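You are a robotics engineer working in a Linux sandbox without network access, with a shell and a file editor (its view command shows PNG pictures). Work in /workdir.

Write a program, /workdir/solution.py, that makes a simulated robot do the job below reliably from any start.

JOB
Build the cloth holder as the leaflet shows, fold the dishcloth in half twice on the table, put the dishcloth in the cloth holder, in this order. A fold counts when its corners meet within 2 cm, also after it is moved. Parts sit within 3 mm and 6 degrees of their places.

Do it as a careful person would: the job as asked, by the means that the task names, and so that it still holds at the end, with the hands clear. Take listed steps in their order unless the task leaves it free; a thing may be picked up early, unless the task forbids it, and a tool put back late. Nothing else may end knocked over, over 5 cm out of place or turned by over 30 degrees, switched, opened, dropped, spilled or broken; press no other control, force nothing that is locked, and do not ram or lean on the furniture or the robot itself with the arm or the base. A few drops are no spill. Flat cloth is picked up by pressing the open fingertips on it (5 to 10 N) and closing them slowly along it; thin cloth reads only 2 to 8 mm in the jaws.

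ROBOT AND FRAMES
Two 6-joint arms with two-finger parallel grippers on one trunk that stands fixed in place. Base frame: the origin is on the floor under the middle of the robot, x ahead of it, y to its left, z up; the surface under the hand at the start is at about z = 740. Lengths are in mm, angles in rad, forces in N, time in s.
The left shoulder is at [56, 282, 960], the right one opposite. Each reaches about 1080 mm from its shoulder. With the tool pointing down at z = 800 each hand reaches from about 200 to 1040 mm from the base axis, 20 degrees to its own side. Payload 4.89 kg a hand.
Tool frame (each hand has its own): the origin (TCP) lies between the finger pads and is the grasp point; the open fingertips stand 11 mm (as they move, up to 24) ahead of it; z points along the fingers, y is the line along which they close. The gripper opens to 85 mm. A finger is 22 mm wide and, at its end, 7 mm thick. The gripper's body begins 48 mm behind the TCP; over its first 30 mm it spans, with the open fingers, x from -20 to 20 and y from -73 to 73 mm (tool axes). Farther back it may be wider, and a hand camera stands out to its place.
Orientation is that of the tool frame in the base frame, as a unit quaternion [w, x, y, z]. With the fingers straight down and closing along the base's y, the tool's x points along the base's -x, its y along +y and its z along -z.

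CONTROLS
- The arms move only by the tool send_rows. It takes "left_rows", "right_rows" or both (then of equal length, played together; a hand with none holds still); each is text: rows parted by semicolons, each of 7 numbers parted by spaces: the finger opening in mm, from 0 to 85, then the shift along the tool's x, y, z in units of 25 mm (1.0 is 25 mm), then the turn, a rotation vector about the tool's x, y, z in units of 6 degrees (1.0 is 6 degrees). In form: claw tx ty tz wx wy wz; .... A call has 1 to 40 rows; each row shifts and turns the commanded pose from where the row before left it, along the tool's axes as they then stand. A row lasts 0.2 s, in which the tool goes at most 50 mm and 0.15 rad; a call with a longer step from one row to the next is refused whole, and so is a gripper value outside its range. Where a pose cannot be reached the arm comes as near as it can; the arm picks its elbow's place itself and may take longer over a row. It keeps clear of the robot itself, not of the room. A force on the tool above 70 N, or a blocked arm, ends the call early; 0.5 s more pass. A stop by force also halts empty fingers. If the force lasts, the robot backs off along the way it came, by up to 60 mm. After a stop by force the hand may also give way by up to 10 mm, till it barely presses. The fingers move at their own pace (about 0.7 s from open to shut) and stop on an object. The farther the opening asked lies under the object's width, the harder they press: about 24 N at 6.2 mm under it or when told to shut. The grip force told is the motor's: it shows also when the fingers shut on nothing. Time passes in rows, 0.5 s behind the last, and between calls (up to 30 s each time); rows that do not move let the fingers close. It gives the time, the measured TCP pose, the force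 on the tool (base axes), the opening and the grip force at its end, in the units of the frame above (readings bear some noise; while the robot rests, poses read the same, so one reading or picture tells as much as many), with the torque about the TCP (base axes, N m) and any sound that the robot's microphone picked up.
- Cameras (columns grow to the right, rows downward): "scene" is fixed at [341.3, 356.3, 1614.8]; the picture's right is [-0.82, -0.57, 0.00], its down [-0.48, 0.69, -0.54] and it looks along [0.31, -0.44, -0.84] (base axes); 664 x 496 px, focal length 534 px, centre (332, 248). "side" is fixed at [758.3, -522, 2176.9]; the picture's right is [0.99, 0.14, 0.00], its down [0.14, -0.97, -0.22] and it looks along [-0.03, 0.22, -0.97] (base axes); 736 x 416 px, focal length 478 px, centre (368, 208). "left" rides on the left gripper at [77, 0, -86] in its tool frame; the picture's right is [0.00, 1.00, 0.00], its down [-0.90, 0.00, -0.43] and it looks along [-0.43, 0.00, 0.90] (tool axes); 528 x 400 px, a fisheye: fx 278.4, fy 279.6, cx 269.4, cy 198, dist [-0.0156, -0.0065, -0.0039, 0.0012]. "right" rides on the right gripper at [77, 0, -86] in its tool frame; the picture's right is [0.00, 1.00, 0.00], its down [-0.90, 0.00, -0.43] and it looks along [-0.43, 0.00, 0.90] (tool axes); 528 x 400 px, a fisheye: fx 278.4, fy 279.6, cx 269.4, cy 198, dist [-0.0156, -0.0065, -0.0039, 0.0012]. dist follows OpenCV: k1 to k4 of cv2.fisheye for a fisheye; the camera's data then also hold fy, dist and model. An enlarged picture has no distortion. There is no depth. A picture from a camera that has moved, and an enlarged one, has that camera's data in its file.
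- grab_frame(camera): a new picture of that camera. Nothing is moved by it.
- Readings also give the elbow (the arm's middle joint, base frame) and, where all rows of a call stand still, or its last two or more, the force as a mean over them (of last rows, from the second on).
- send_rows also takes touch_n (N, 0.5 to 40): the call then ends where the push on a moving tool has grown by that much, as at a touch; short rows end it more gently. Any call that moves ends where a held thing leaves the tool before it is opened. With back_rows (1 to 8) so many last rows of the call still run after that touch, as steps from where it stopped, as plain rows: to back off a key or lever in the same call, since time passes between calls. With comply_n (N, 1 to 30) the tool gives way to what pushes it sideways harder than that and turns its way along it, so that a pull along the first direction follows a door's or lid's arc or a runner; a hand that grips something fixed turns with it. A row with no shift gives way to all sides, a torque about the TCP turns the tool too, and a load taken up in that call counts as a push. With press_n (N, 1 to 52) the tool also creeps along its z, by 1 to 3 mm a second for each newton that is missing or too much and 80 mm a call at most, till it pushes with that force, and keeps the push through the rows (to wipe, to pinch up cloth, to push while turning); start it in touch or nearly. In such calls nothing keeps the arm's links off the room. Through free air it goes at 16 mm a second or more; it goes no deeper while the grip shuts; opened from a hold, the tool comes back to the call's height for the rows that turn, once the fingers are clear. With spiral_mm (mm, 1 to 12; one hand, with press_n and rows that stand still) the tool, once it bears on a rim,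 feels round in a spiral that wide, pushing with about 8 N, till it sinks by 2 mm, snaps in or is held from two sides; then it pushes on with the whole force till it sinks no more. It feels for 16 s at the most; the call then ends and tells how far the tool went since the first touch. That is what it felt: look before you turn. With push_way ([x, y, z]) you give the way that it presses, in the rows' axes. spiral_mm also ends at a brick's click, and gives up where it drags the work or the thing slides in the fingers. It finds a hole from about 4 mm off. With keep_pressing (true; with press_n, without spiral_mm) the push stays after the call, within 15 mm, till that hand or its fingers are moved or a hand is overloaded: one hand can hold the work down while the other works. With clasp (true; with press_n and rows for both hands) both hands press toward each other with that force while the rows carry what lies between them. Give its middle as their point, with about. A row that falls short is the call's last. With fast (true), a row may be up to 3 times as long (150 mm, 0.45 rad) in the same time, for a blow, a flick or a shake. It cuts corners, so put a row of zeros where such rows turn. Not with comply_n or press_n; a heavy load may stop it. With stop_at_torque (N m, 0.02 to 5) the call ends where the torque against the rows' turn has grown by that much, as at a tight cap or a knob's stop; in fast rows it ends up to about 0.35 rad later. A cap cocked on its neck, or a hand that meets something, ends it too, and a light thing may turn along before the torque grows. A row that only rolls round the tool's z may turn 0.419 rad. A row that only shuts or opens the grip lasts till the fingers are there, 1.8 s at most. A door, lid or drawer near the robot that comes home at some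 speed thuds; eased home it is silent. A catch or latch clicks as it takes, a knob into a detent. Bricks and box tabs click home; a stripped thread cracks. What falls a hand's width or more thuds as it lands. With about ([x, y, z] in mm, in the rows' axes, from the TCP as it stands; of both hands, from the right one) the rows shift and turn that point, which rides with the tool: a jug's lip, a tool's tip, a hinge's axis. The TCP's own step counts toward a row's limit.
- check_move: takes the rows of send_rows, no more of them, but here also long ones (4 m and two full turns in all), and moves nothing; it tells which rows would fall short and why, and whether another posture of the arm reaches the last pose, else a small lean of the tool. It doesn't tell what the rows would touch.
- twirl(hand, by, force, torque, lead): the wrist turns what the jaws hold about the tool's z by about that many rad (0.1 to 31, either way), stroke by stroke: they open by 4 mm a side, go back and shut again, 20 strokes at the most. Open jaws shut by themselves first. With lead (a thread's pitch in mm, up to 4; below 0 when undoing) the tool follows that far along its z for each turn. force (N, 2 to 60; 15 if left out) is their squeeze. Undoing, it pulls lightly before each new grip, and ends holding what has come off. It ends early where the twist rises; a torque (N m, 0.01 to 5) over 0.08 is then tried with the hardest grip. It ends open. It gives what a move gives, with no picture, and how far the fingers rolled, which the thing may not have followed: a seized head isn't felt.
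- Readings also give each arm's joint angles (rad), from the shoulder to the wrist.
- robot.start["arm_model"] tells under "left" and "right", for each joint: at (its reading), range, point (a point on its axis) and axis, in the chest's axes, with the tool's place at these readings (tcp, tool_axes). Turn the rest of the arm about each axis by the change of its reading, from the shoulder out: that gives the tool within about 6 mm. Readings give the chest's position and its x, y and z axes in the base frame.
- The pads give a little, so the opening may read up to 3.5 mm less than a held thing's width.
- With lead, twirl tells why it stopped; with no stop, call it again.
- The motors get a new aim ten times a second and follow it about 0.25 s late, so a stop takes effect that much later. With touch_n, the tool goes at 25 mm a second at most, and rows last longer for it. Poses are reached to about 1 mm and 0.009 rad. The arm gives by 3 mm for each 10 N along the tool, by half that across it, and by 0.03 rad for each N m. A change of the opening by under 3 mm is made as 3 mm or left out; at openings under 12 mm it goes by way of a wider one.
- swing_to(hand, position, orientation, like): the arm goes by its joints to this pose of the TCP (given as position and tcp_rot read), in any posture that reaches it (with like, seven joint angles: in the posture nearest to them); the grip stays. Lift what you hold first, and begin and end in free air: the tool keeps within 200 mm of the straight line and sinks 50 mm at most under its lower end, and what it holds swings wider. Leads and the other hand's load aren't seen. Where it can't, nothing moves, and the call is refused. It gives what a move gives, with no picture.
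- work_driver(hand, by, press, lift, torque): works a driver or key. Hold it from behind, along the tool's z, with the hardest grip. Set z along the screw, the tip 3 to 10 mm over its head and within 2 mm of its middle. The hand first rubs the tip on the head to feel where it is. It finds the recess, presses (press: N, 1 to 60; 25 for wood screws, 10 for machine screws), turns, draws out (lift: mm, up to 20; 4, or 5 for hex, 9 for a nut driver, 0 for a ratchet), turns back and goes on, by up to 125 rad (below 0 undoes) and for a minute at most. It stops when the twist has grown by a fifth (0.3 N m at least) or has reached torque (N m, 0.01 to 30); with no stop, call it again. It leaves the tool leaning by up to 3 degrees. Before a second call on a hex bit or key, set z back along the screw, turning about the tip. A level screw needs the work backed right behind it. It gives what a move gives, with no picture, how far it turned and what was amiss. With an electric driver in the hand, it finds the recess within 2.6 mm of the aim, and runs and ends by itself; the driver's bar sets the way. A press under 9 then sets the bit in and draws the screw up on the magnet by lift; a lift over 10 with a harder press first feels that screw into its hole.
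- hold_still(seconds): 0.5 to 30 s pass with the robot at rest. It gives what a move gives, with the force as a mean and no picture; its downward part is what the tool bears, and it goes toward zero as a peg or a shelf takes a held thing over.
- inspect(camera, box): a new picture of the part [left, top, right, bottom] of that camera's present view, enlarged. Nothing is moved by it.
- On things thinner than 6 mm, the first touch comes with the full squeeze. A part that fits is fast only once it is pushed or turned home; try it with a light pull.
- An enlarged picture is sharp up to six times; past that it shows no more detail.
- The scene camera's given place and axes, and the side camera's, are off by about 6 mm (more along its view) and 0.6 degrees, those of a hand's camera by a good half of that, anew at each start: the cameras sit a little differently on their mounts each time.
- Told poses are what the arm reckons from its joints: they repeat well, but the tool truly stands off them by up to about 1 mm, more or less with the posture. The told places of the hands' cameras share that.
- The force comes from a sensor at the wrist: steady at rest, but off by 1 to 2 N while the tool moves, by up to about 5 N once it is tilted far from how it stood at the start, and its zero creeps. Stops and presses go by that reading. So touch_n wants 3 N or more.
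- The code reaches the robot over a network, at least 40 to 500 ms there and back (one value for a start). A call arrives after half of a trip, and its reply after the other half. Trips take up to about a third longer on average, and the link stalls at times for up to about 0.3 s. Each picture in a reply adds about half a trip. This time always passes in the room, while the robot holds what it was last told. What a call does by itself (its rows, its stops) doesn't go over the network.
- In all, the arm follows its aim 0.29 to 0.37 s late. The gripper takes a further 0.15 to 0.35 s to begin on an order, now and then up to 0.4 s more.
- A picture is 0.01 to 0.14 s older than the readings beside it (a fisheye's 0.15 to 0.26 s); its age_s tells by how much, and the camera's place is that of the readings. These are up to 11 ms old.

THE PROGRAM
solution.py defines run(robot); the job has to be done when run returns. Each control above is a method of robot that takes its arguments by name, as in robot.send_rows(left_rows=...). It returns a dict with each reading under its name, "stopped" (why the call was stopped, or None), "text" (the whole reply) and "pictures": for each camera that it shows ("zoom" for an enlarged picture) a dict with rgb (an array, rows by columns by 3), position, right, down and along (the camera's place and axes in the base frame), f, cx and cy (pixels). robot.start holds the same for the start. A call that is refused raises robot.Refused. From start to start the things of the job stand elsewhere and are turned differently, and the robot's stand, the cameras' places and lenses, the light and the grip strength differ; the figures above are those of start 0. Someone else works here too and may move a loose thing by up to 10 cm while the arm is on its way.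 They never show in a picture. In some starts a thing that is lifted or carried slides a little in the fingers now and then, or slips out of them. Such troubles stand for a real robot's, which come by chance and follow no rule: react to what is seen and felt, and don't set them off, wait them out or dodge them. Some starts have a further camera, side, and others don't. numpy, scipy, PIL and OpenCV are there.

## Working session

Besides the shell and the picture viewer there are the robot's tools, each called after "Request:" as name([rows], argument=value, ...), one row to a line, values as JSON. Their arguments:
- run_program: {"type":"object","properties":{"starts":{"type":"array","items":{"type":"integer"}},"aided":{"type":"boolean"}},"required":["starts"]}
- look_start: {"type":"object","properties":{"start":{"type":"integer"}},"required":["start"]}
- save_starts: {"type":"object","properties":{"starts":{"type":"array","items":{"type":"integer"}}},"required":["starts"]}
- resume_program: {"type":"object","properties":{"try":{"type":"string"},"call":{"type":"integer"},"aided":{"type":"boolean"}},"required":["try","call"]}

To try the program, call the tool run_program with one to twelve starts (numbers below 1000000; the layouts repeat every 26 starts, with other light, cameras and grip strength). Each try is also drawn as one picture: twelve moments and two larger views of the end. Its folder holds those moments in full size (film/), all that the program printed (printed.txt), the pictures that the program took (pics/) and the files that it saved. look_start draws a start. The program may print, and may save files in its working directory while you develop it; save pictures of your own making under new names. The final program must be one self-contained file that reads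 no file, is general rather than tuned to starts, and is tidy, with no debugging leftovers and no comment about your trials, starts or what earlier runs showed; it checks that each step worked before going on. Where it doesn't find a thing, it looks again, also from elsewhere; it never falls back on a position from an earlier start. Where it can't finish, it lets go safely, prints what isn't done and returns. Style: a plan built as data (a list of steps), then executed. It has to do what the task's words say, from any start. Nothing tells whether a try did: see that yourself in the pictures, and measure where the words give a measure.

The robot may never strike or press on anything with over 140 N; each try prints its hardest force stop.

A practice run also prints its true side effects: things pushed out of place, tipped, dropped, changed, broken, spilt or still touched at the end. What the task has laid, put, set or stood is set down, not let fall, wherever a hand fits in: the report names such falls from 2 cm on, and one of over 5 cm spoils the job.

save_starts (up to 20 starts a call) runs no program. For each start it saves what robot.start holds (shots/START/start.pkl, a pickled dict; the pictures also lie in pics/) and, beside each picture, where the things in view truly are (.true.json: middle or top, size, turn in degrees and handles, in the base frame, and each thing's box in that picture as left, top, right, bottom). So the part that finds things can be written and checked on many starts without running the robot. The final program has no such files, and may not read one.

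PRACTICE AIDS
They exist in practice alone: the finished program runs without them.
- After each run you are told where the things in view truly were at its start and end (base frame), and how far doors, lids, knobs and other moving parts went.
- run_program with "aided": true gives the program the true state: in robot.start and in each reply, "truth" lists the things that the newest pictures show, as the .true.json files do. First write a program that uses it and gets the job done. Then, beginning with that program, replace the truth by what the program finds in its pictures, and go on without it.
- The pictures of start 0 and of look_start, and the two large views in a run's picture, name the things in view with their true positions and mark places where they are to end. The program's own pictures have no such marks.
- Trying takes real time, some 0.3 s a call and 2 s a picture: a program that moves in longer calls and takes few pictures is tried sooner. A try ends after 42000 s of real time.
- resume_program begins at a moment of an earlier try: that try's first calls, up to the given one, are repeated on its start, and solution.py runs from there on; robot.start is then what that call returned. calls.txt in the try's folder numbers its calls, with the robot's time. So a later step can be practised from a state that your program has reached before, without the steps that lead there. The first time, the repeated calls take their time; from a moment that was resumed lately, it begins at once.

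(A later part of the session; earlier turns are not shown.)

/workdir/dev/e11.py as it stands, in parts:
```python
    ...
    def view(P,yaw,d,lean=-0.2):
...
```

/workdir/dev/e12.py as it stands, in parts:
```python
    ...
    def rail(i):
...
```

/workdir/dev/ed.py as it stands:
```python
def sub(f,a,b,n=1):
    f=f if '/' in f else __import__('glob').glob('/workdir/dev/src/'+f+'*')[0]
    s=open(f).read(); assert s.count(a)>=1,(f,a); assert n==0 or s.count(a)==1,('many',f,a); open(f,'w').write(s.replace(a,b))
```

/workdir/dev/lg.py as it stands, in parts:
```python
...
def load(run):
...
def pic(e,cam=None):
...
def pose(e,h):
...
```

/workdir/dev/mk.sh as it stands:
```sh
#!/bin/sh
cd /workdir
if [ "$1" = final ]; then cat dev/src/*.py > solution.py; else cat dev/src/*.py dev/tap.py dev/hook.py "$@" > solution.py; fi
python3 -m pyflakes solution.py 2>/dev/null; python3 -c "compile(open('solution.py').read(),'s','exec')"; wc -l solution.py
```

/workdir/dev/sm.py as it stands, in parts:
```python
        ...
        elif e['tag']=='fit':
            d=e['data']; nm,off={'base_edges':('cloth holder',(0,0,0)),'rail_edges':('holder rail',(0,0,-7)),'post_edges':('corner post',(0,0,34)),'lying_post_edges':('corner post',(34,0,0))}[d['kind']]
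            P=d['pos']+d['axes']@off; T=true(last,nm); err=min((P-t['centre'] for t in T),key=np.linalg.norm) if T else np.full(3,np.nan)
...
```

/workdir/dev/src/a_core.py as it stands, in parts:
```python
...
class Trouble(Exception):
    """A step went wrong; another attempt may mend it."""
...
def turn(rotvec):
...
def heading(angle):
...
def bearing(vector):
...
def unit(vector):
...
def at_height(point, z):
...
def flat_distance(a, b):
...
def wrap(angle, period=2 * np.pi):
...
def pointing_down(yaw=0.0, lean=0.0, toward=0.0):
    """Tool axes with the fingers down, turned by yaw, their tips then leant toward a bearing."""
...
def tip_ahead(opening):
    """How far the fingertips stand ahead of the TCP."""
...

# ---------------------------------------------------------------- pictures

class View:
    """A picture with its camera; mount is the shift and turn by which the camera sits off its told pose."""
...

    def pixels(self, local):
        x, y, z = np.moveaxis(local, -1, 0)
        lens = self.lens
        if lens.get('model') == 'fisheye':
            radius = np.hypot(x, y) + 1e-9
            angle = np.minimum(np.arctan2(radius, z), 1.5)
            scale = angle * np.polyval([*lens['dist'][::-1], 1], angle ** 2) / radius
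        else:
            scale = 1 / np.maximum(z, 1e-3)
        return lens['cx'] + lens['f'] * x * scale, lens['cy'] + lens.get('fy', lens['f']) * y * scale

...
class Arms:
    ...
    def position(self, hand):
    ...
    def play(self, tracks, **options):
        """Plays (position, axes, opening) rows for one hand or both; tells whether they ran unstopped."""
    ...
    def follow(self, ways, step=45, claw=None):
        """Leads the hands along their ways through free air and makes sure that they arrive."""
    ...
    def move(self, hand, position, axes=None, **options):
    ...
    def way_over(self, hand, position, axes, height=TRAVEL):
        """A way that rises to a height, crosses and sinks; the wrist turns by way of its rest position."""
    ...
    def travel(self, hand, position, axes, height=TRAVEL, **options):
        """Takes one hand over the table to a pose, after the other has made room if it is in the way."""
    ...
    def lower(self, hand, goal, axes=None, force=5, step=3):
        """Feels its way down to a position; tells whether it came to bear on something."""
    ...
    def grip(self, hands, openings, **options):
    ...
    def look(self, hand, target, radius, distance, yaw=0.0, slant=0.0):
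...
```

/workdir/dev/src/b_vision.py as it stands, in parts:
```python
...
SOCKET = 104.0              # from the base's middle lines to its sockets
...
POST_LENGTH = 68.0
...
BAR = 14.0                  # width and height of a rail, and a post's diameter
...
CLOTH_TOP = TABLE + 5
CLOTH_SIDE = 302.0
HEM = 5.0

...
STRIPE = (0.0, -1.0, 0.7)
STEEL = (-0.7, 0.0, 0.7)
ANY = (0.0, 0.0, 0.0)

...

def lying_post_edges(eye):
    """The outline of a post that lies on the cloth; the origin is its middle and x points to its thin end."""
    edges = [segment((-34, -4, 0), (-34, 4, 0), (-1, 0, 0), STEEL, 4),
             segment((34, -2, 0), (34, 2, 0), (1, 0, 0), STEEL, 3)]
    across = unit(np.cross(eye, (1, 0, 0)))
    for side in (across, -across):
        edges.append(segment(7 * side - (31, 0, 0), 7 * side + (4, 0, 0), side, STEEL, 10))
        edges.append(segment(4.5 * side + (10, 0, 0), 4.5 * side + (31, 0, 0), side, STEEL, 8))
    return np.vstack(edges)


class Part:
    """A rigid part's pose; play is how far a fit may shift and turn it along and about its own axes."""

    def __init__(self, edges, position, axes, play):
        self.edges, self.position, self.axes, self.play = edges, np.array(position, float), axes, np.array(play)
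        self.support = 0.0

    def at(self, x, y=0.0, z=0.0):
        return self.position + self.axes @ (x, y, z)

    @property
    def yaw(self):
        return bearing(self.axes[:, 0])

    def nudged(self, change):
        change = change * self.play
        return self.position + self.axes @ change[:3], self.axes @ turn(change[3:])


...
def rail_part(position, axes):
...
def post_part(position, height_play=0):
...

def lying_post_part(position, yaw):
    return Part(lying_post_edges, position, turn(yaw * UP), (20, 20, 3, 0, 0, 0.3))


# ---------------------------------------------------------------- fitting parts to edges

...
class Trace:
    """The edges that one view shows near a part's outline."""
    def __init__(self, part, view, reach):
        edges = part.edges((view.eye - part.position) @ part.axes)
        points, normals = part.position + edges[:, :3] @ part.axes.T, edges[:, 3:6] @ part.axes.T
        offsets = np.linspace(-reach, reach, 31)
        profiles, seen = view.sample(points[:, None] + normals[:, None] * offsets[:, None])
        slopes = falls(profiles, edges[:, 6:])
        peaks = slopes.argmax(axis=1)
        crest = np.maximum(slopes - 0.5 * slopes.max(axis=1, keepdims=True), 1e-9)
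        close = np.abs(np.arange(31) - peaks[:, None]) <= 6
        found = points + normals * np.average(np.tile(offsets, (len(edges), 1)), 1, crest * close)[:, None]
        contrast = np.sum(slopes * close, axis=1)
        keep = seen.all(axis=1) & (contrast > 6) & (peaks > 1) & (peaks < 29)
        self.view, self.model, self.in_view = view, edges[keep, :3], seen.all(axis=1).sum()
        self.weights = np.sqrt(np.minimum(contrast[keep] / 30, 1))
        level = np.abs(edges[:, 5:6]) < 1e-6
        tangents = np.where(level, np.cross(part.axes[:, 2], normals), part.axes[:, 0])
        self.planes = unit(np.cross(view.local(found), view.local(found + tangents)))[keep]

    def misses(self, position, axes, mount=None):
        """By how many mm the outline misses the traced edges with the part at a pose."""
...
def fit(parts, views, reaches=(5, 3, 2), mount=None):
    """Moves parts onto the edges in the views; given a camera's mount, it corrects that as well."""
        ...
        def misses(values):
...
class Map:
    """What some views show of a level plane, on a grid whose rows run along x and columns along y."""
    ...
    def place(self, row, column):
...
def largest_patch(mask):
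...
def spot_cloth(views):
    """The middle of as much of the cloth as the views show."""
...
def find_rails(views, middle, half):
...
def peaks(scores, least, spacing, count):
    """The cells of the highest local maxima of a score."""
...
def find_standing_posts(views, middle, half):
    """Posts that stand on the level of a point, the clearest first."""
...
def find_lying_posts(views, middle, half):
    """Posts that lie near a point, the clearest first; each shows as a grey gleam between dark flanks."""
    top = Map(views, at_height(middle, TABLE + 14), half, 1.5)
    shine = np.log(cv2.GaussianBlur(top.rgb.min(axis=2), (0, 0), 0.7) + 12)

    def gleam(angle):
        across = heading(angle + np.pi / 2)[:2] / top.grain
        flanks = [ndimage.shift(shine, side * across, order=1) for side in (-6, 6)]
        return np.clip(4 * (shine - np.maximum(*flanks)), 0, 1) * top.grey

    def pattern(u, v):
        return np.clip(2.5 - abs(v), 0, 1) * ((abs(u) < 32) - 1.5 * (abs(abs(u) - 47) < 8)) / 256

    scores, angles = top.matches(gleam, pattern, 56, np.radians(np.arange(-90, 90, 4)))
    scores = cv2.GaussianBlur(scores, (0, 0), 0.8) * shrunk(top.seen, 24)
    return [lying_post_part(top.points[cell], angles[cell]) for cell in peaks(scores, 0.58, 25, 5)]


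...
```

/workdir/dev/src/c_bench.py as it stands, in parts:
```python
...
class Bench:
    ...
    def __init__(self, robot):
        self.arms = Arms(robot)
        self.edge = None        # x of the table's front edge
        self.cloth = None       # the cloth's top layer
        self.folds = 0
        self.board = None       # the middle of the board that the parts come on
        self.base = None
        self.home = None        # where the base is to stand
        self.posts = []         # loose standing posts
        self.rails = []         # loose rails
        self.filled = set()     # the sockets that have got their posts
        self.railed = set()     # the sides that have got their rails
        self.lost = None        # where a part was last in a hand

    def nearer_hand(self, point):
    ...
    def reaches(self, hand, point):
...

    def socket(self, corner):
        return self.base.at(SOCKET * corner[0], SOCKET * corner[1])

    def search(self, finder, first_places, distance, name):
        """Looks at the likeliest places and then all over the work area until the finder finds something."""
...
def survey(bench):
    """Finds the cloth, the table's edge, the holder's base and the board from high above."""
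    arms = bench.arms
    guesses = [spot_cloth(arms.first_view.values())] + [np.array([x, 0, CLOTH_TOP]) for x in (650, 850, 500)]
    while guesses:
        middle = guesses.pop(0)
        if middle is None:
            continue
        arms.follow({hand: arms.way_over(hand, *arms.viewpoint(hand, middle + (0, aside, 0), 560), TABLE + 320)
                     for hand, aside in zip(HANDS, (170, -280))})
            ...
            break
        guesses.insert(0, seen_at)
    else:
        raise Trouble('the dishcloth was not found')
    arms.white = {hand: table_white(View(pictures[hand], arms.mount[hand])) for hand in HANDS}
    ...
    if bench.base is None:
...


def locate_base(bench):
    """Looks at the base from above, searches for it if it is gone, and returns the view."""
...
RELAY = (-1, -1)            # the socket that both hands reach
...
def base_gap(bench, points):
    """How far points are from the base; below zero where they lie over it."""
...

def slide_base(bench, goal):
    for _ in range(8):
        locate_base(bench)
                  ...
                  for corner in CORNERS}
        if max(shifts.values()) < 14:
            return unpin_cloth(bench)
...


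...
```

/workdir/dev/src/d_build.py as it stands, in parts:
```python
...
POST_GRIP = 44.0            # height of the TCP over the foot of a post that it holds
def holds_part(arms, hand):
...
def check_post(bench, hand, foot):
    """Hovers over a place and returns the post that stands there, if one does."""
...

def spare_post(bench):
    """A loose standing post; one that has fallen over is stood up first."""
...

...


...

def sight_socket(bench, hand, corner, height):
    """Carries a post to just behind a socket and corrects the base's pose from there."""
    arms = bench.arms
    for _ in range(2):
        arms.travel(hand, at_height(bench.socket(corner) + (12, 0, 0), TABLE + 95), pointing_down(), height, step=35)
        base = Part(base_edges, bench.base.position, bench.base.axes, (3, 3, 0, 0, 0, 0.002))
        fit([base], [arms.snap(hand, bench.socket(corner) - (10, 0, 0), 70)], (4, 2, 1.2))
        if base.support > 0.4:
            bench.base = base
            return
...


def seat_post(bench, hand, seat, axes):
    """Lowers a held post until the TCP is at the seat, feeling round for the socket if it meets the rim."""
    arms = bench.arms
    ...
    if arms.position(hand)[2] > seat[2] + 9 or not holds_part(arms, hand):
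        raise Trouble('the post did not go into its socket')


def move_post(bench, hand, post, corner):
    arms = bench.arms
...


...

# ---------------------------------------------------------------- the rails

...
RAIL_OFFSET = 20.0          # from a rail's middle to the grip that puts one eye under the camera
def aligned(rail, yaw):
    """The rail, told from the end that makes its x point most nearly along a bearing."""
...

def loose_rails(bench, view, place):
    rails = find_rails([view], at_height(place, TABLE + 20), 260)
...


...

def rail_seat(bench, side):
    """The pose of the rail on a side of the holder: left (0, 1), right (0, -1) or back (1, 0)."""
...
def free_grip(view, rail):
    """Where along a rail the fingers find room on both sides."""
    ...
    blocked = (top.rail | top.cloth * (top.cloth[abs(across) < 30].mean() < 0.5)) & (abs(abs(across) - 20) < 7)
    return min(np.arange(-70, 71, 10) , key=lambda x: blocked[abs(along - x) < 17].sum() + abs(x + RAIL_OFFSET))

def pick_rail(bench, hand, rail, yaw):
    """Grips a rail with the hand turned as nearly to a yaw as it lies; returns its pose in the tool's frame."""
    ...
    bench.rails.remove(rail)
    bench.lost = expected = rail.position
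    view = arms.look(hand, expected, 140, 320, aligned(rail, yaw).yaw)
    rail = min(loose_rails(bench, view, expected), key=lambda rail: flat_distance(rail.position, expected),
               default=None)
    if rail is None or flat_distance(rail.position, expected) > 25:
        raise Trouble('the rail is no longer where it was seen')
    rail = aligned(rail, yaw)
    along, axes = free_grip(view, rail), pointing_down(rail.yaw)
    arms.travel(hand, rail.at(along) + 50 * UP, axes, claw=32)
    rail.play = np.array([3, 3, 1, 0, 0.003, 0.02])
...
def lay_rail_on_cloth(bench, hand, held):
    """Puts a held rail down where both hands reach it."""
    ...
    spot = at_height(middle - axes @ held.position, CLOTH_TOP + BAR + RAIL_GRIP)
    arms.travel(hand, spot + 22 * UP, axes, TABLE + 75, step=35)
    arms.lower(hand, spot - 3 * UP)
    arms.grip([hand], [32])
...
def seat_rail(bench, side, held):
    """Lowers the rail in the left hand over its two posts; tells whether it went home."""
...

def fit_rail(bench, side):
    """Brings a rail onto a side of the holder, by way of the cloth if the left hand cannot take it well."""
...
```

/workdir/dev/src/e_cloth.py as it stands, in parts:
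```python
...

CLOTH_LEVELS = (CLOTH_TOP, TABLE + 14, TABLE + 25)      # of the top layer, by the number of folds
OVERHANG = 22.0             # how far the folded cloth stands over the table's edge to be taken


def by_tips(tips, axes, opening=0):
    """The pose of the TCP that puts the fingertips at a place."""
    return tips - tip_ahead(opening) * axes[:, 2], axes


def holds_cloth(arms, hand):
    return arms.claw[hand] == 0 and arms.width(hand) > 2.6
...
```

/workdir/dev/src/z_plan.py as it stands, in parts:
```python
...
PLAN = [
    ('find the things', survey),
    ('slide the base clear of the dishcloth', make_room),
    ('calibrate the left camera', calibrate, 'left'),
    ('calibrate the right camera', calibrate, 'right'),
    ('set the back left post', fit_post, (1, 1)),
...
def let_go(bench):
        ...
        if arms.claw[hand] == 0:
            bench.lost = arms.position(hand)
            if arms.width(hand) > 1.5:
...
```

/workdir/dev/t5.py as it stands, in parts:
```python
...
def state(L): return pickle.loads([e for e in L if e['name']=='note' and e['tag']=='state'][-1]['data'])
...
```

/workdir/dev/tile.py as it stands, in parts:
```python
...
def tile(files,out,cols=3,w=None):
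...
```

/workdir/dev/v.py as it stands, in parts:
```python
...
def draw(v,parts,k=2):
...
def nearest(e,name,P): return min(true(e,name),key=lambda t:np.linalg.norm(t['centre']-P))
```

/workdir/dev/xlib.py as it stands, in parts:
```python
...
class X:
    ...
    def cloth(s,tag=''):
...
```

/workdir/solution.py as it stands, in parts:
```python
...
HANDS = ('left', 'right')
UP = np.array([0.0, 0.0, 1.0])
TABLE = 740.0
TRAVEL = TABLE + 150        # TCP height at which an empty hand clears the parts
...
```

```bash
cd /workdir/dev && cat > t7.py <<'EOF'
from v import *
from t5 import state
ims=[]
for r in ('026_start3','026_start20','026_start35','026_start46'):
    L=load(r); S=state(L)
    for i,e in enumerate(L):
        if e['name']=='inspect' and e['tag'] in('near',):
            h=e['args']['camera']; v=View(pic(e),S['mount'][h],S['white'][h]); q=L[i+1]['data']; T=nearest(e,'corner post',q)
            if not 750<T['centre'][2]<753: continue
            p=find_lying_posts([v],q,90)[0]
            G=[lying_post_part(at_height(p.position,CLOTH_TOP+6.5),p.yaw+k) for k in(0,np.pi)]
            for g in G: g.play[2]=0; fit([g],[v],(6,3,2))
            for g in G: print(r,'%.2f'%g.support,g.position-T['centre'],round(np.degrees(g.yaw)),T['yaw'])
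            g=max(G,key=lambda g:g.support); print(Trace(g,v,3).misses(g.position,g.axes)); ims.append(draw(v,[g],1))
tile(ims,'/tmp/o.png',3)
EOF
python3 t7.py
```

```text
026_start3 0.53 [ 0.8 -3.  -0.5] -6 -99.0
026_start3 0.35 [ 1.  -0.6 -0.5] 173 -99.0
[-0.1 -1.1  0.5  0.5  0.2 -0.  -0.1 -0.1  0.1 -0.3 -0.3 -0.5 -0.9 -1.   0.2  0.3  0.   2.1  2.   1.8  1.7  1.6  1.4  1.2  1.3  2.5  2.3  2.2  2.2  2.  -0.  -0.3  2.6  2.5  0.5  0.4  0.1 -0.1 -0.2 -0.5 -0.5 -0.7]
026_start20 0.30 [-0.1  1.  -0.5] 19 -63.0
026_start20 0.51 [ 0.1  0.6 -0.5] -156 -63.0
[ 0.2 -0.2 -0.1  0.7 -0.1 -0.1 -1.  -1.3 -1.1 -1.  -0.9 -0.7 -0.5 -0.2 -0.1  0.1  0.1  0.2 -0.1 -0.1 -0.  -0.2 -0.1  0.1  0.   0.   0.2  0.4  0.6  0.9  1.1  1.3  1.5  1.6  1.5]
026_start20 0.49 [1.1 0.6 0.5] -10 -100.0
026_start20 0.33 [-0.4  0.9  0.5] 175 -100.0
[-0.  -1.  -0.2 -0.3  1.4  1.3  1.8 -2.  -1.9 -2.  -1.9 -1.8 -1.9 -1.9 -1.9 -1.9 -1.9 -1.9 -1.8 -1.8 -1.8 -1.7 -1.8 -1.7 -1.8 -0.1 -0.   0.1  0.1  0.1  0.1  0.1  0.2  0.1  0.3  0.   0.1  0.1  0.1  0.1 -0.  -0.  -0.2]
026_start35 0.49 [ 2.2  0.1 -0.5] -15 -105.0
026_start35 0.23 [ 0.7  0.4 -0.5] 170 -105.0
[-0.  -0.3  0.   0.1  1.3  1.3  1.7 -1.9 -1.9 -1.9 -1.9 -1.9 -1.9 -1.8 -1.9 -1.8 -1.9 -1.8 -1.7 -1.7 -1.8 -1.7 -1.7 -1.7 -1.7  0.1  0.2  0.2  0.2  0.2  0.3  0.2  0.2  0.2  0.5  0.1  0.1  0.1  0.   0.1 -0.2 -0.5 -0.2]
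026_start46 0.56 [0.3 1.1 0.5] 34 -55.0
026_start46 0.33 [0.7 0.2 0.5] -152 -55.0
[-0.  -0.2  0.   0.1  1.4  1.4  1.7 -0.8 -0.9 -0.9 -0.9 -1.  -0.9 -0.9 -1.  -1.  -1.8 -1.3 -1.3 -1.3 -1.3 -1.3 -1.3 -1.3 -1.4  0.4  0.4  0.4  0.3  0.2  0.1  0.1 -0.  -0.1 -0.1  0.1  0.2  0.2  0.2  0.2  0.1 -0.  -0.1]
```

View /tmp/o.png

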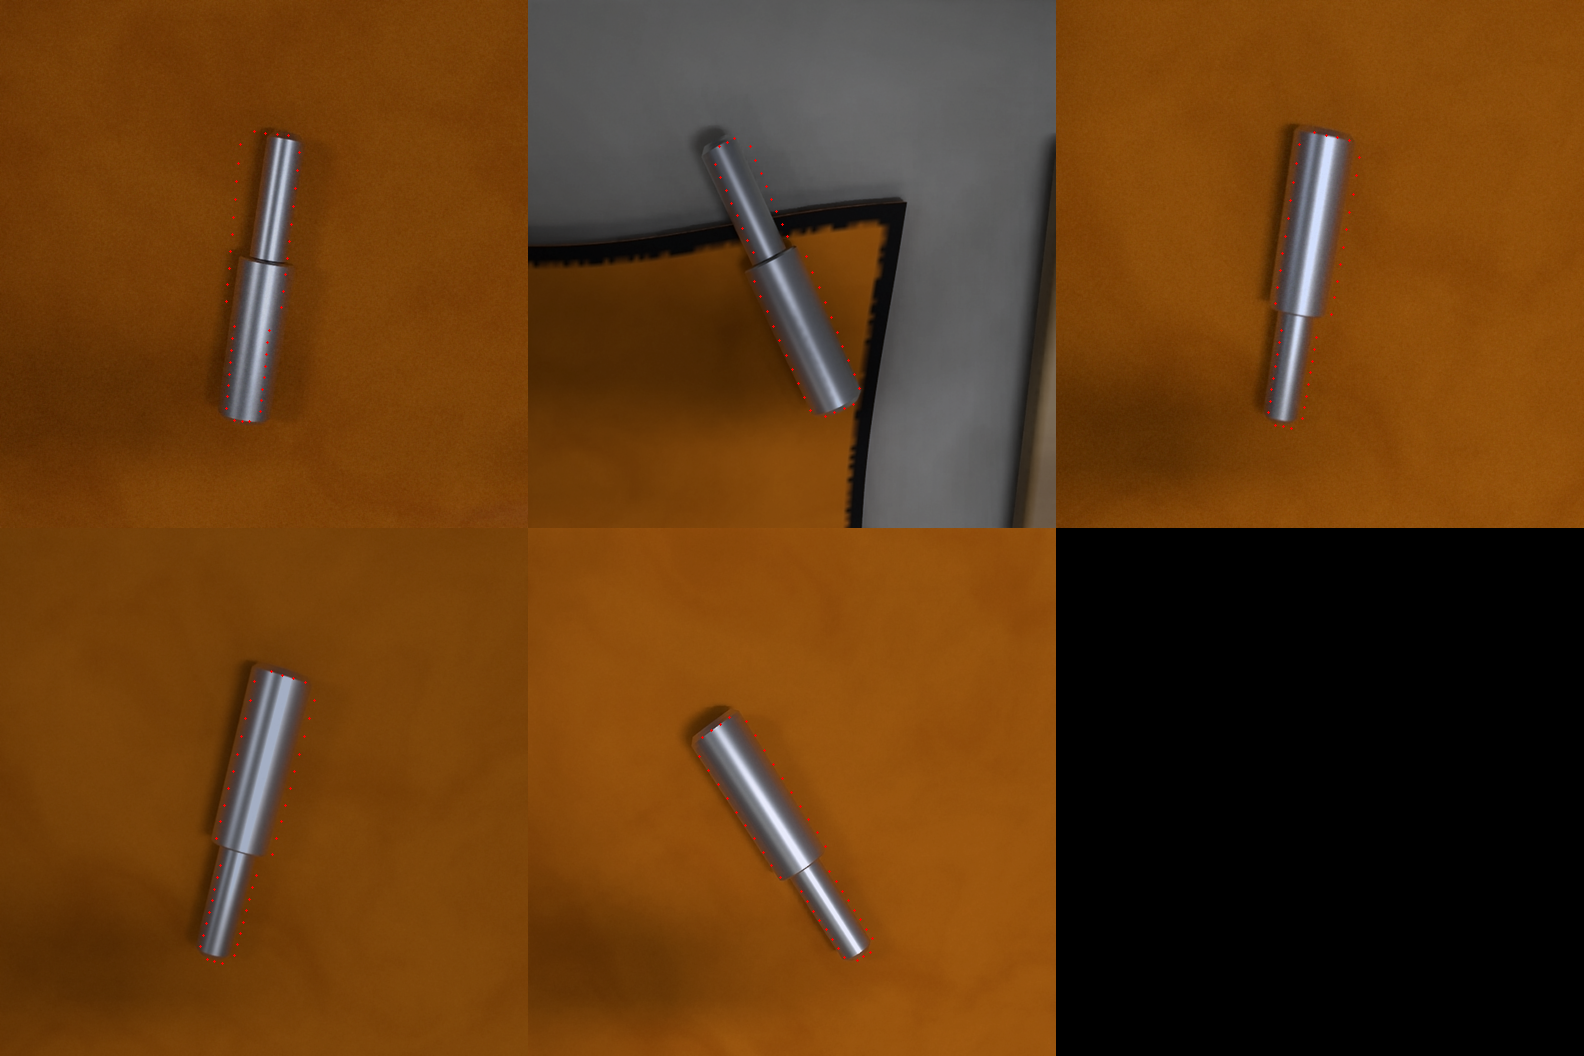

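```bash
cd /workdir/dev && python3 - <<'EOF'
from ed import sub
f='/workdir/dev/src/b_vision.py'; s=open(f).read()
a=s.index('def lying_post_edges'); b=s.index('class Part'); s=s[:a]+s[b:]
a=s.index('def lying_post_part'); b=s.index('# ---------------------------------------------------------------- fitting'); s=s[:a]+s[b:]
s=s.replace("STEEL = (-0.7, 0.0, 0.7)\n","")
s=s.replace('''"""Posts that lie near a point, the clearest first; each shows as a grey gleam between dark flanks."""''','''"""The middles and bearings of posts that lie near a point; each is a grey gleam between dark flanks."""''')
s=s.replace('''    return [lying_post_part(top.points[cell], angles[cell]) for cell in peaks(scores, 0.58, 25, 5)]
''','''    return [(top.points[cell], angles[cell]) for cell in peaks(scores, 0.58, 25, 6)]


def find_post_on_cloth(view, middle):
    """The thick end of a post that lies in the midst of the cloth, and the bearing from there to its thin end."""
    top = Map([view], at_height(middle, CLOTH_TOP + BAR / 2), 55, 0.5)
    points = top.points[largest_patch(top.seen & ~top.cloth)]
    if not 400 < len(points) * top.grain ** 2 < 1200:
        return None
    centre = points.mean(axis=0)
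    along = np.linalg.svd(points - centre, full_matrices=False)[2][0]
    run = (points - centre) @ along
    to_middle = along * (run.max() + run.min()) / 2
    return centre + to_middle - unit(to_middle) * POST_LENGTH / 2, bearing(to_middle)
''')
open(f,'w').write(s)
EOF
cat > t7.py <<'EOF'
from v import *
from t5 import state
for r in ('026_start3','026_start20','026_start35','026_start46'):
    L=load(r); S=state(L)
    for i,e in enumerate(L):
        if e['name']=='inspect' and e['tag'] in('near',):
            h=e['args']['camera']; v=View(pic(e),S['mount'][h],S['white'][h]); q=L[i+1]['data']; T=nearest(e,'corner post',q)
            if not 750<T['centre'][2]<753: continue
            o=find_post_on_cloth(v,q); m=Map([v],at_height(q,752),55,.5)
            print(r,largest_patch(m.seen&~m.cloth).sum()/4,o and (o[0]+34*heading(o[1])-T['centre'],np.degrees(o[1])),T['yaw'])
EOF
python3 t7.py; grep -n "tangents" src/b_vision.py
```

```text
026_start3 764.25 (array([ 1. , -1.1,  0. ]), np.float64(171.13702399903678)) -99.0
026_start20 7899.5 None -63.0
026_start20 747.0 (array([-0.2, -0.5,  1. ]), np.float64(-10.207880465972185)) -100.0
026_start35 767.5 (array([ 0.8, -0.8,  0. ]), np.float64(-14.874940087842536)) -105.0
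026_start46 770.5 (array([-0.3, -0. ,  1. ]), np.float64(33.92239608603275)) -55.0
129:        tangents = np.where(level, np.cross(part.axes[:, 2], normals), part.axes[:, 0])
130:        self.planes = unit(np.cross(view.local(found), view.local(found + tangents)))[keep]
```

```bash
cd /workdir/dev && python3 - <<'EOF'
from ed import sub
sub('b_','''        level = np.abs(edges[:, 5:6]) < 1e-6
        tangents = np.where(level, np.cross(part.axes[:, 2], normals), part.axes[:, 0])
''','''        tangents = np.cross(part.axes[:, 2], normals)
''')
sub('b_','''CLOTH_SIDE = 302.0
''','''CLOTH_LEVELS = (CLOTH_TOP, TABLE + 14, TABLE + 25)      # of the top layer, by the number of folds
CLOTH_SIDE = 305.0
''')
sub('a_','''    def pixels(self, local):''','''    def in_line(self, point, others):
        """Tells whether the line of sight through a point passes close by one of some others."""
        return any(np.linalg.norm(np.cross(unit(point - self.eye), other - self.eye)) < 25 for other in others)

    def pixels(self, local):''')
sub('c_',"        self.lost = None        # where a part was last in a hand\n","        self.lost = []          # where parts went missing, the latest first\n")
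sub('c_','''    def socket(self, corner):''','''    def taker(self, point):
        """The hand that is to take something at a point: the left one if it reaches there."""
        for hand in HANDS:
            if self.reaches(hand, point):
                return hand
        raise Trouble('a part is out of reach')

    def socket(self, corner):''')
sub('c_','''    guesses = [spot_cloth(arms.first_view.values())] + [np.array([x, 0, CLOTH_TOP]) for x in (650, 850, 500)]
    while guesses:
        middle = guesses.pop(0)
        if middle is None:
            continue
''','''    seen_at = spot_cloth(arms.first_view.values())
    for x, y in ((650, 0), (850, 0), (500, 0), (650, -200), (650, 200), (750, 0)):
        middle = np.array([x, y, CLOTH_TOP]) if seen_at is None else seen_at
''')
sub('c_','''            break
        guesses.insert(0, seen_at)
''','''            break
''')
sub('c_','''def slide_base(bench, goal):
''','''def slide_base(bench, goal, tolerance=14):
''')
sub('c_',"max(shifts.values()) < 14","max(shifts.values()) < tolerance")
f='/workdir/dev/src/d_build.py'; s=open(f).read()
a=s.index('def spare_post'); b=s.index('def sight_socket'); s=s[:a]+s[b:]
a=s.index('def move_post'); b=s.index('# ---------------------------------------------------------------- the rails')
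s=s[:a]+'''def lay_post_on_cloth(bench, hand, middle, yaw, spot):
    """Takes a fallen post by its sides or, where the fingers find no room there, by its ends."""
    arms = bench.arms
    for twist, aside, width in ((0, 0, BAR), (np.pi / 2, 7, POST_LENGTH), (np.pi / 2, -7, POST_LENGTH)):
        over, hand_yaw = at_height(middle + aside * heading(yaw + np.pi / 2), TABLE + 65), wrap(yaw + twist, np.pi)
        arms.travel(hand, over, pointing_down(hand_yaw), claw=width + 11)
        arms.lower(hand, at_height(over, TABLE + 5))
        arms.move(hand, arms.position(hand) + 2.5 * UP)
        arms.grip([hand], [width + 4, 0])
        if abs(arms.width(hand) - width) < 3:
            break
        arms.grip([hand], [width + 11])
    else:
        raise Trouble('the fallen post was not gripped')
    crosswise = pointing_down(np.copysign(np.pi / 2 - twist, hand_yaw))
    arms.travel(hand, at_height(spot, TABLE + 50), crosswise, carrying_height(bench, middle, spot) - 35, step=35)
    arms.lower(hand, at_height(spot, TABLE + 10))
    arms.grip([hand], [width + 15])


def stand_up(bench, spot):
    """Takes the post that lies on the cloth with slanting fingers and sets it upright in the relay socket."""
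    arms = bench.arms
    seen = find_post_on_cloth(arms.look('right', spot, 70, 200), spot)
    if seen is None:
        raise Trouble('the post does not lie on the dishcloth')
    foot, yaw = seen
    slanting, upright = pointing_down(yaw, -np.pi / 4, yaw), pointing_down(np.pi / 2, np.pi / 4, np.pi / 2)
    grasp, _ = by_tips(foot + 26.5 * heading(yaw), slanting, BAR)
    arms.travel('right', grasp + 20 * UP, slanting, claw=26)
    arms.lower('right', grasp - 12 * UP)
    arms.move('right', arms.position('right') + 2 * UP)
    arms.grip(['right'], [18, 0])
    if not holds_part(arms, 'right'):
        raise Trouble('the lying post was not gripped')
    seat = bench.socket(RELAY) + upright @ slanting.T @ (arms.position('right') - foot)
    arms.follow({'right': arms.way_over('right', at_height(spot, TABLE + 90), upright, TABLE + 70)})
    arms.move('right', at_height(seat, TABLE + 100), step=35)
    seat_post(bench, 'right', seat, upright)
    arms.move('right', arms.position('right') - 45 * upright[:, 2], step=15)
    return post_part(bench.socket(RELAY))


def spare_post(bench):
    """A loose standing post; one that has fallen over is stood up first."""
    sockets = [bench.socket(corner) for corner in bench.filled]

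    def fallen(view, place, half):
        return [(middle, yaw) for middle, yaw in find_lying_posts([view], place, half)
                if middle[0] > bench.edge and not view.in_line(middle, [socket + 34 * UP for socket in sockets])]

    def finder(view, place):
        standing = [post for post in find_standing_posts([view], place, 170)
                    if all(flat_distance(post.position, socket) > 15 for socket in sockets)]
        if standing:
            return standing
        for guess, _ in fallen(view, place, 210):
            hand, spot = bench.taker(guess), bench.cloth.middle - (70, 30, 0)
            for middle, yaw in fallen(bench.arms.look(hand, guess, 85, 220), guess, 70):
                lay_post_on_cloth(bench, hand, middle, yaw, spot)
                return [stand_up(bench, spot)]
        return None

    if not bench.posts:
        places = [bench.base.position, bench.board, *bench.lost] if bench.lost else [bench.board]
        bench.posts = bench.search(finder, places, 380, 'loose post')
    return min(bench.posts, key=lambda post: flat_distance(post.position, bench.socket(RELAY)))


def move_post(bench, hand, post, corner):
    arms, expected = bench.arms, post.position
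    post = check_post(bench, hand, expected)
    if post is None:
        bench.lost.insert(0, expected)
        raise Trouble('the post is no longer where it was seen')
    grasp = post.at(0, 0, POST_GRIP)
    arms.move(hand, grasp + 52 * UP, pointing_down())
    if arms.lower(hand, grasp, step=5):
        raise Trouble('something is in the way at the post')
    arms.grip([hand], [20, 0])
    if not holds_part(arms, hand):
        raise Trouble('the post was not gripped')
    hold = (arms.position(hand) - post.position) * (1, 0, 1)
    sight_socket(bench, hand, corner, carrying_height(bench, post.position, bench.socket(corner)))
    seat_post(bench, hand, bench.socket(corner) + hold, pointing_down())


def fit_post(bench, corner):
    """Brings a post into a socket, by way of the relay socket if no hand reaches both."""
    slide_base(bench, bench.home, 30)
    post = spare_post(bench)
    bench.posts.remove(post)
    hand = bench.taker(post.position)
    if not bench.reaches(hand, bench.socket(corner)):
        move_post(bench, hand, post, RELAY)
        hand, post = 'left', post_part(bench.socket(RELAY))
    if flat_distance(post.position, bench.socket(corner)) > 8:
        move_post(bench, hand, post, corner)
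    post = check_post(bench, hand, bench.socket(corner))
    if post is None or flat_distance(post.position, bench.socket(corner)) > 8:
        bench.lost.insert(0, bench.socket(corner))
        raise Trouble('no post stands in the socket')
    bench.filled.add(corner)


'''+s[b:]
s=s.replace('''def sight_socket(''','''def carrying_height(bench, start, end):
    """How high the TCP has to be to carry a post between two places; low unless another post is in the way."""
    way = np.linspace(start, end, 100)
    others = [post.position for post in bench.posts] + [bench.socket(corner) for corner in bench.filled]
    return TABLE + 95 if all(flat_distance(way.T, other).min() > 38 for other in others) else TRAVEL


def sight_socket(''')
s=s.replace('''        raise Trouble('the post did not go into its socket')
''','''        raise Trouble('the post did not go into its socket')
    arms.grip([hand], [40])
''')
s=s.replace('"""Lowers a held post until the TCP is at the seat, feeling round for the socket if it meets the rim."""','"""Sets a held post down with the TCP at the seat, feeling round for the socket if it meets the rim."""')
a=s.index('def loose_rails'); b=s.index('def rail_seat')
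s=s[:a]+'''def settled(rail, views):
    """A rail fitted to the views; with more than one view, either end may also rest on the holder."""
    eye, guesses = views[0].eye, []
    for heights in ((20, 20), (20, 75), (75, 20), (75, 75))[:1 if len(views) == 1 else 4]:
        ends = [eye + (rail.at(x) - eye) * (eye[2] - TABLE - height) / (eye[2] - rail.position[2])
                for x, height in zip((-SOCKET, SOCKET), heights)]
        pitch = -np.arcsin(unit(ends[1] - ends[0])[2])
        guesses.append(rail_part(np.mean(ends, axis=0), turn(bearing(ends[1] - ends[0]) * UP) @ turn((0, pitch, 0))))
        fit(guesses[-1:], views, (7, 4, 2.5))
    return max(guesses, key=lambda guess: guess.support)


def loose_rails(bench, views, place):
    mounted = [rail_seat(bench, side).position for side in bench.railed]
    rails = [settled(rail, views) for rail in find_rails(views[:1], at_height(place, TABLE + 20), 260)
             if not views[0].in_line(rail.position, mounted)]
    return [rail for rail in rails if rail.support > 0.3]


def spare_rail(bench):
    if not bench.rails:
        bench.rails = bench.search(lambda view, place: loose_rails(bench, [view], place),
                                   [bench.board, *bench.lost], 500, 'loose rail')
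    return max(bench.rails, key=lambda rail: rail.position[1])


'''+s[b:]
open(f,'w').write(s)
sub('e_','''def by_tips(tips, axes, opening=0):
    """The pose of the TCP that puts the fingertips at a place."""
    return tips - tip_ahead(opening) * axes[:, 2], axes


''','')
sub('a_','''# ---------------------------------------------------------------- pictures''','''def by_tips(tips, axes, opening=0):
    """The pose of the TCP that puts the fingertips at a place."""
    return tips - tip_ahead(opening) * axes[:, 2], axes


# ---------------------------------------------------------------- pictures''')
sub('e_',"CLOTH_LEVELS = (CLOTH_TOP, TABLE + 14, TABLE + 25)      # of the top layer, by the number of folds\n","")
sub('z_',"bench.lost = arms.position(hand)","bench.lost.insert(0, arms.position(hand))")
EOF
cat > t8.py <<'EOF'
from v import *
from t5 import state
for r in ('026_start3','026_start20','026_start35','026_start46'):
    L=load(r); S=state(L)
    for i,e in enumerate(L):
        if e['name']=='inspect' and e['tag'] in('far',):
            h=e['args']['camera']; v=View(pic(e),S['mount'][h],S['white'][h]); q=L[i+1]['data']
            print(r,[(p.position,round(p.support,2)) for p in find_standing_posts([v],q,170)])
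EOF
python3 t8.py
```

```text
026_start3 []
026_start3 []
026_start3 []
026_start3 []
026_start20 []
026_start20 []
026_start20 []
026_start20 []
026_start35 []
026_start35 []
026_start35 []
026_start35 []
026_start46 []
026_start46 []
026_start46 []
026_start46 []
```

```bash
cd /workdir/dev && python3 - <<'EOF'
from ed import sub
sub('d_',"bench.socket(corner)) > 8","bench.socket(corner)) > 6",0)
sub('d_','''    bench.lost = expected = rail.position
    view = arms.look(hand, expected, 140, 320, aligned(rail, yaw).yaw)
    rail = min(loose_rails(bench, view, expected), key=lambda rail: flat_distance(rail.position, expected),
               default=None)
    if rail is None or flat_distance(rail.position, expected) > 25:
        raise Trouble('the rail is no longer where it was seen')
    rail = aligned(rail, yaw)
    along, axes = free_grip(view, rail), pointing_down(rail.yaw)
''','''    expected, rail = rail.position, aligned(rail, yaw)
    views = [arms.look(hand, expected, 140, 320, rail.yaw)]
    if base_gap(bench, expected) < 110:
        views.append(arms.look(hand, expected, 140, 320, rail.yaw - np.copysign(np.pi / 2, rail.yaw), 0.3))
    rail = min(loose_rails(bench, views, expected), key=lambda rail: flat_distance(rail.position, expected),
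               default=None)
    if rail is None or flat_distance(rail.position, expected) > 25:
        bench.lost.insert(0, expected)
        raise Trouble('the rail is no longer where it was seen')
    rail = aligned(rail, yaw)
    along, axes = free_grip(views[0], rail), pointing_down(rail.yaw)
''')
sub('d_',"np.arange(-70, 71, 10) ,","np.arange(-70, 71, 10),")
sub('d_','''    for _ in range(2):
        arms.travel('left', at_height(arms.position('left'), TABLE + 125), arms.pose('left')[1], 0, step=35)
        locate_base(bench)
        seat = rail_seat(bench, side)
        arms.travel('left', at_height(seat.at(-RAIL_OFFSET), TABLE + 130), pointing_down(seat.yaw), 0, step=35)
''','''    for missed in (False, True):
        if missed:
            locate_base(bench)
        seat, height = rail_seat(bench, side), TABLE + 125
        arms.travel('left', at_height(seat.at(-RAIL_OFFSET), height), pointing_down(seat.yaw), height, step=35)
''')
sub('d_','''    arms.travel(hand, spot + 22 * UP, axes, TABLE + 75, step=35)
''','''    height = TRAVEL if base_gap(bench, arms.position(hand)) < 60 else TABLE + 75
    arms.travel(hand, spot + 22 * UP, axes, height, step=35)
''')
f='/workdir/dev/src/d_build.py'; s=open(f).read()
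s=s[:s.index('def fit_rail')]+'''def rail_sits(bench, side):
    view = locate_base(bench)
    rail = rail_seat(bench, side)
    fit([rail], [view])
    return rail.support > 0.3 and all(np.linalg.norm(rail.at(x) - rail_seat(bench, side).at(x)) < 8
                                      for x in (-SOCKET, SOCKET))


def fit_rail(bench, side):
    """Brings a rail onto a side of the holder, by way of the cloth if the left hand cannot take it well."""
    for _ in range(4):
        if rail_sits(bench, side):
            bench.railed.add(side)
            return
        rail = spare_rail(bench)
        hand = bench.taker(rail.position)
        held = pick_rail(bench, hand, rail, -0.6 if hand == 'left' else 0.2)
        if hand == 'left' and abs(held.position[0] + RAIL_OFFSET) < 12 and seat_rail(bench, side, held):
            bench.arms.grip([hand], [32])
        else:
            lay_rail_on_cloth(bench, hand, held)
    raise Trouble('the rail does not go onto its posts')
'''
open(f,'w').write(s)
EOF
python3 - <<'EOF'
from lg import *
for r in ('024_start43','024_start2','024_start44','024_start48'):
    for e in load(r):
        if e['name']=='note' and e['tag']=='fit' and e['data']['by']=='fit_rail':
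            d=e['data']; print(r,d['pos'][2]-740,round(d['axes'][2,0]*104,1),round(d['sup'],2))
EOF
python3 res.py 026_start20 "set the back left"
```

```text
024_start43 64.50437812794337 5.0 0.78
024_start43 68.09264821964848 -2.3 0.78
024_start43 80.80171910338663 0.8 0.64
024_start2 63.16722193126202 7.5 0.7
024_start2 63.77328355331906 6.5 0.56
024_start2 80.87241044540679 -1.3 0.81
024_start44 65.47087926872223 2.5 0.8
024_start44 66.36856964438618 0.6 0.83
024_start44 81.1725647950642 -1.0 0.71
024_start48 66.14027391452828 4.8 0.66
024_start48 65.88876552906947 0.1 0.72
1415 solution.py
resume 026_start20 call 88
```

```bash
cd /workdir/dev && python3 - <<'EOF'
from ed import sub
sub('d_','''    rail = rail_seat(bench, side)
    fit([rail], [view])
    return rail.support > 0.3 and all(np.linalg.norm(rail.at(x) - rail_seat(bench, side).at(x)) < 8
                                      for x in (-SOCKET, SOCKET))
''','''    seat = rail_seat(bench, side)
    rail = Part(rail_edges, seat.position, seat.axes, (20, 20, 8, 0, 0, 0.2))
    fit([rail], [view])
    return rail.support > 0.3 and all(np.linalg.norm(rail.at(x) - seat.at(x)) < 8 for x in (-SOCKET, SOCKET))
''')
EOF
cat > nocloth.py <<'EOF'

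PLAN[:]=[s for s in PLAN if s[1] not in (first_fold,second_fold,stow_cloth)]
EOF
python3 res.py 026_start20 "set the back left" dev/nocloth.py
```

```text
1417 solution.py
resume 026_start20 call 88
```

Request:
resume_program(try="026_start20", call=88, aided=true)

```text
start 20: the program ran to its end; ended at 810 s after 260 calls; force stops 0; side effects: none; picture: runs/027_start20/film.png
truly, at the start (base frame, mm): cloth holder middle [634.0, 328.0, 754.0], turned -85.0 degrees; corner post middle [496.0, -204.0, 784.0], turned -93.0 degrees; corner post middle [556.0, -207.0, 784.0], turned -93.0 degrees; corner post middle [616.0, -210.0, 784.0], turned -93.0 degrees; corner post middle [676.0, -212.0, 784.0], turned -93.0 degrees; holder rail middle [563.0, -402.0, 757.0], turned -89.0 degrees; holder rail middle [581.0, -323.0, 757.0], turned -93.0 degrees; holder rail middle [499.0, -269.0, 757.0], turned 94.0 degrees; dishcloth middle [606.0, 19.0, 743.0], its own corners [[451.0, 177.0, 743.0], [448.0, -125.0, 745.0], [752.0, -133.0, 743.0], [754.0, 169.0, 743.0]], 100% lying open; table top [795.0, 10.0, 740.0], turned 90.0 degrees; cloth holder top [634.0, 328.0, 754.0], turned -85.0 degrees; rail board middle [582.0, -293.0, 750.0], turned -93.0 degrees; red t-shirt middle [695.0, 716.0, 742.0], its own corners (two of the hem, then the upper outer ends) [[528.0, 485.0, 742.0], [861.0, 485.0, 742.0], [947.0, 831.0, 743.0], [443.0, 831.0, 743.0]], the middle of its top edge [695.0, 919.0, 742.0], 100% lying open; cloth holder leaflet middle [894.0, 41.0, 873.0], turned -94.0 degrees
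truly, at the end (base frame, mm): cloth holder middle [557.0, 333.0, 754.0], turned -90.0 degrees; corner post middle [454.0, 229.0, 788.0], turned -32.0 degrees; corner post middle [662.0, 230.0, 788.0], turned 131.0 degrees; corner post middle [453.0, 437.0, 788.0], turned 12.0 degrees; corner post middle [660.0, 438.0, 788.0], turned -51.0 degrees; holder rail middle [661.0, 334.0, 815.0], turned -180.0 degrees; holder rail middle [558.0, 230.0, 801.0], turned -90.0 degrees; holder rail middle [556.0, 437.0, 801.0], turned 90.0 degrees; dishcloth middle [604.0, 19.0, 743.0], its own corners [[451.0, 176.0, 743.0], [445.0, -121.0, 745.0], [749.0, -133.0, 743.0], [754.0, 168.0, 743.0]], 100% lying open; table top [795.0, 10.0, 740.0], turned 90.0 degrees; cloth holder top [557.0, 333.0, 754.0], turned -90.0 degrees
wall 690
```

```bash
cd /workdir/dev && sed -i "s/,'lying_post_edges':('corner post',(34,0,0))//" sm.py && python3 sm.py 027_start20 | cut -c1-250; python3 lg.py 027_start20 0 36 | sed 's/{.stopped.*as much.*//' | cut -c1-200; python3 res.py 026_start3 "set the back left" dev/nocloth.py
```

```text
== 027_start20
:0@0 lepost:2@3 lepost:46@114 ripost:95@263 ripost:144@418 lerail:185@535 rirail:204@573 barail:232@632 end:260@690
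holder []
spirals [(77, 4)] maxF (5, 170)
  find_base              n12 sup 0.52 0.67 err med [ 0.2 -0.5  0. ] max [0.6 1.3 0. ]
  find_standing_posts    n70 sup 0.19 0.31 err med [ -13.9 -223.2   29.7] max [200.7 555.7  60.4]
  check_post             n7 sup 0.79 0.81 err med [ 0.2 -0.3  0. ] max [0.5 0.5 0. ]
  sight_socket           n3 sup 0.89 0.90 err med [ 1.2 -1.1  0. ] max [1.2 2.1 0. ]
  rail_sits              n8 sup 0.10 0.30 err med [ 1.6  0.1 -0.3] max [109.6 704.   47.9]
  settled                n12 sup 0.42 0.77 err med [-0.5 -0.3 -1.9] max [90.7  8.7 16.1]
  pick_rail              n5 sup 0.83 0.88 err med [-0.7 -0.4 -0.4] max [1.  0.8 0.9]
  sight_held_rail        n3 sup 0.93 1.00 err med [ 0.1 -0.2 -3.5] max [0.3 0.3 6.2]
9 set the back left  send 201.9 r[ 680.5 -247.1  777.8] w24.8 F[-0.2  0.1  1.1] | 
10 set the back left  send 203.3 r[ 680.4 -247.   777.9] w24.8 F[-0.1  0.2  1.1] | 
11 set the back left  send 204.8 r[ 680.4 -247.   777.9] w24.8 F[-0.5  0.1  1.6] | 
13 set the back left  send 207.8 r[ 680.4 -246.7  780. ] w13.7 F[-0.3  0.2  0.4] | post[680, -247, 757] y-84.0 t90 
14 set the back left  send 211.6 r[528.  -14.7 790.4] w13.7 F[0.1 0.  0.6] | post[528, -14, 768] y0.0 t90 
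15 set the back left  send 214.3 r[528.  -13.9 773.1] w13.7 F[-0.1  0.8  2.6] | post[528, -14, 750] y0.0 t90 
16 set the back left  send 215.9 r[528.2 -14.  772.2] w28.8 F[-0.5  0.1  0.5] | post[527, -14, 751] y1.0 t91 
17 set the back left  send 220.2 r[580.9 -13.9 858.2] w28.8 F[-0.2  0.3  0.6] | post[524, -14, 751] y1.0 t91 
20 set the back left  send 228.3 r[524.   -4.4 768. ] w25.6 F[-2.4 -0.4  4.6] | post[524, -14, 751] y2.0 t91 
21 set the back left  send 229.6 r[523.9  -5.4 769.2] w25.6 F[-2.1  0.2  2.3] | post[468, 147, 752] y-63.0 t91 
22 set the back left  send 232.0 r[523.9  -5.2 769.5] w14.0 F[-2.2  0.1  1.9] | post[650, -41, 751] y-100.0 t91 dishcloth[605, 19, 743] yNone tNone 
23 set the back left  send 235.8 r[528.5 -13.9 830. ] w14.0 F[ 2.1 -0.3  0.2] | post[528, 4, 821] y-49.0 t1 
24 set the back left  send 238.2 r[453.2 210.  840.2] w14.0 F[ 1.9 -0.8 -0.2] | post[453, 228, 831] y-49.0 t2 
25 set the back left  send 239.7 r[455.1 209.  819.2] w14.0 F[ 1.7 -0.4  0.1] | post[455, 227, 810] y-49.0 t1 
26 set the back left  send 242.7 r[454.  210.1 797.5] w14.0 F[2.3 0.5 0.7] | post[454, 228, 788] y-50.0 t3 
27 set the back left  send 244.2 r[454.  210.3 797.3] w14.0 F[2.  0.5 1.2] | post[454, 228, 788] y-51.0 t2 
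28 set the back left  send 245.8 r[454.  210.2 797.3] w14.0 F[2.  0.4 0.8] | post[454, 228, 788] y-50.0 t2 
29 set the back left  send 247.4 r[453.9 210.2 797.3] w39.6 F[1.8 0.1 0.5] | post[454, 229, 788] y-51.0 t0 
36 set the back left  send 265.6 l[453.2 228.6 798.1] w14.0 F[ 0.1 -0.1  0.4] | post[454, 229, 788] y-51.0 t1 
1417 solution.py
resume 026_start3 call 99
```

Request:
resume_program(try="026_start3", call=99, aided=true)

```text
start 3: the program ran to its end; ended at 1076 s after 343 calls; force stops 1, the hardest at 70 N; side effects: none; picture: runs/028_start3/film.png
truly, at the start (base frame, mm): cloth holder middle [562.0, 319.0, 754.0], turned -105.0 degrees; corner post middle [482.0, -218.0, 784.0], turned -88.0 degrees; corner post middle [542.0, -216.0, 784.0], turned -88.0 degrees; corner post middle [602.0, -213.0, 784.0], turned -88.0 degrees; corner post middle [661.0, -211.0, 784.0], turned -88.0 degrees; holder rail middle [578.0, -384.0, 757.0], turned -88.0 degrees; holder rail middle [576.0, -329.0, 757.0], turned -88.0 degrees; holder rail middle [570.0, -259.0, 757.0], turned 86.0 degrees; dishcloth middle [606.0, 19.0, 743.0], its own corners [[451.0, 177.0, 743.0], [448.0, -125.0, 745.0], [752.0, -133.0, 743.0], [754.0, 169.0, 743.0]], 100% lying open; table top [795.0, 10.0, 740.0], turned 90.0 degrees; cloth holder top [562.0, 319.0, 754.0], turned -105.0 degrees; rail board middle [575.0, -299.0, 750.0], turned -88.0 degrees; cloth holder leaflet middle [923.0, 28.0, 873.0], turned -87.0 degrees
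truly, at the end (base frame, mm): cloth holder middle [552.0, 338.0, 754.0], turned -83.0 degrees; corner post middle [668.0, 248.0, 788.0], turned 37.0 degrees; corner post middle [461.0, 222.0, 788.0], turned -76.0 degrees; corner post middle [436.0, 429.0, 788.0], turned -179.0 degrees; corner post middle [643.0, 454.0, 788.0], turned -70.0 degrees; holder rail middle [655.0, 350.0, 815.0], turned -173.0 degrees; holder rail middle [565.0, 235.0, 801.0], turned -83.0 degrees; holder rail middle [540.0, 441.0, 801.0], turned 97.0 degrees; dishcloth middle [609.0, 22.0, 743.0], its own corners [[468.0, 183.0, 743.0], [449.0, -117.0, 745.0], [753.0, -129.0, 743.0], [748.0, 171.0, 743.0]], 99% lying open; table top [795.0, 10.0, 740.0], turned 90.0 degrees; cloth holder top [552.0, 338.0, 754.0], turned -83.0 degrees
set the front right post: the fallen post was not gripped
set the front right post: the fallen post was not gripped
put on the right rail: the rail was moved
wall 913
```

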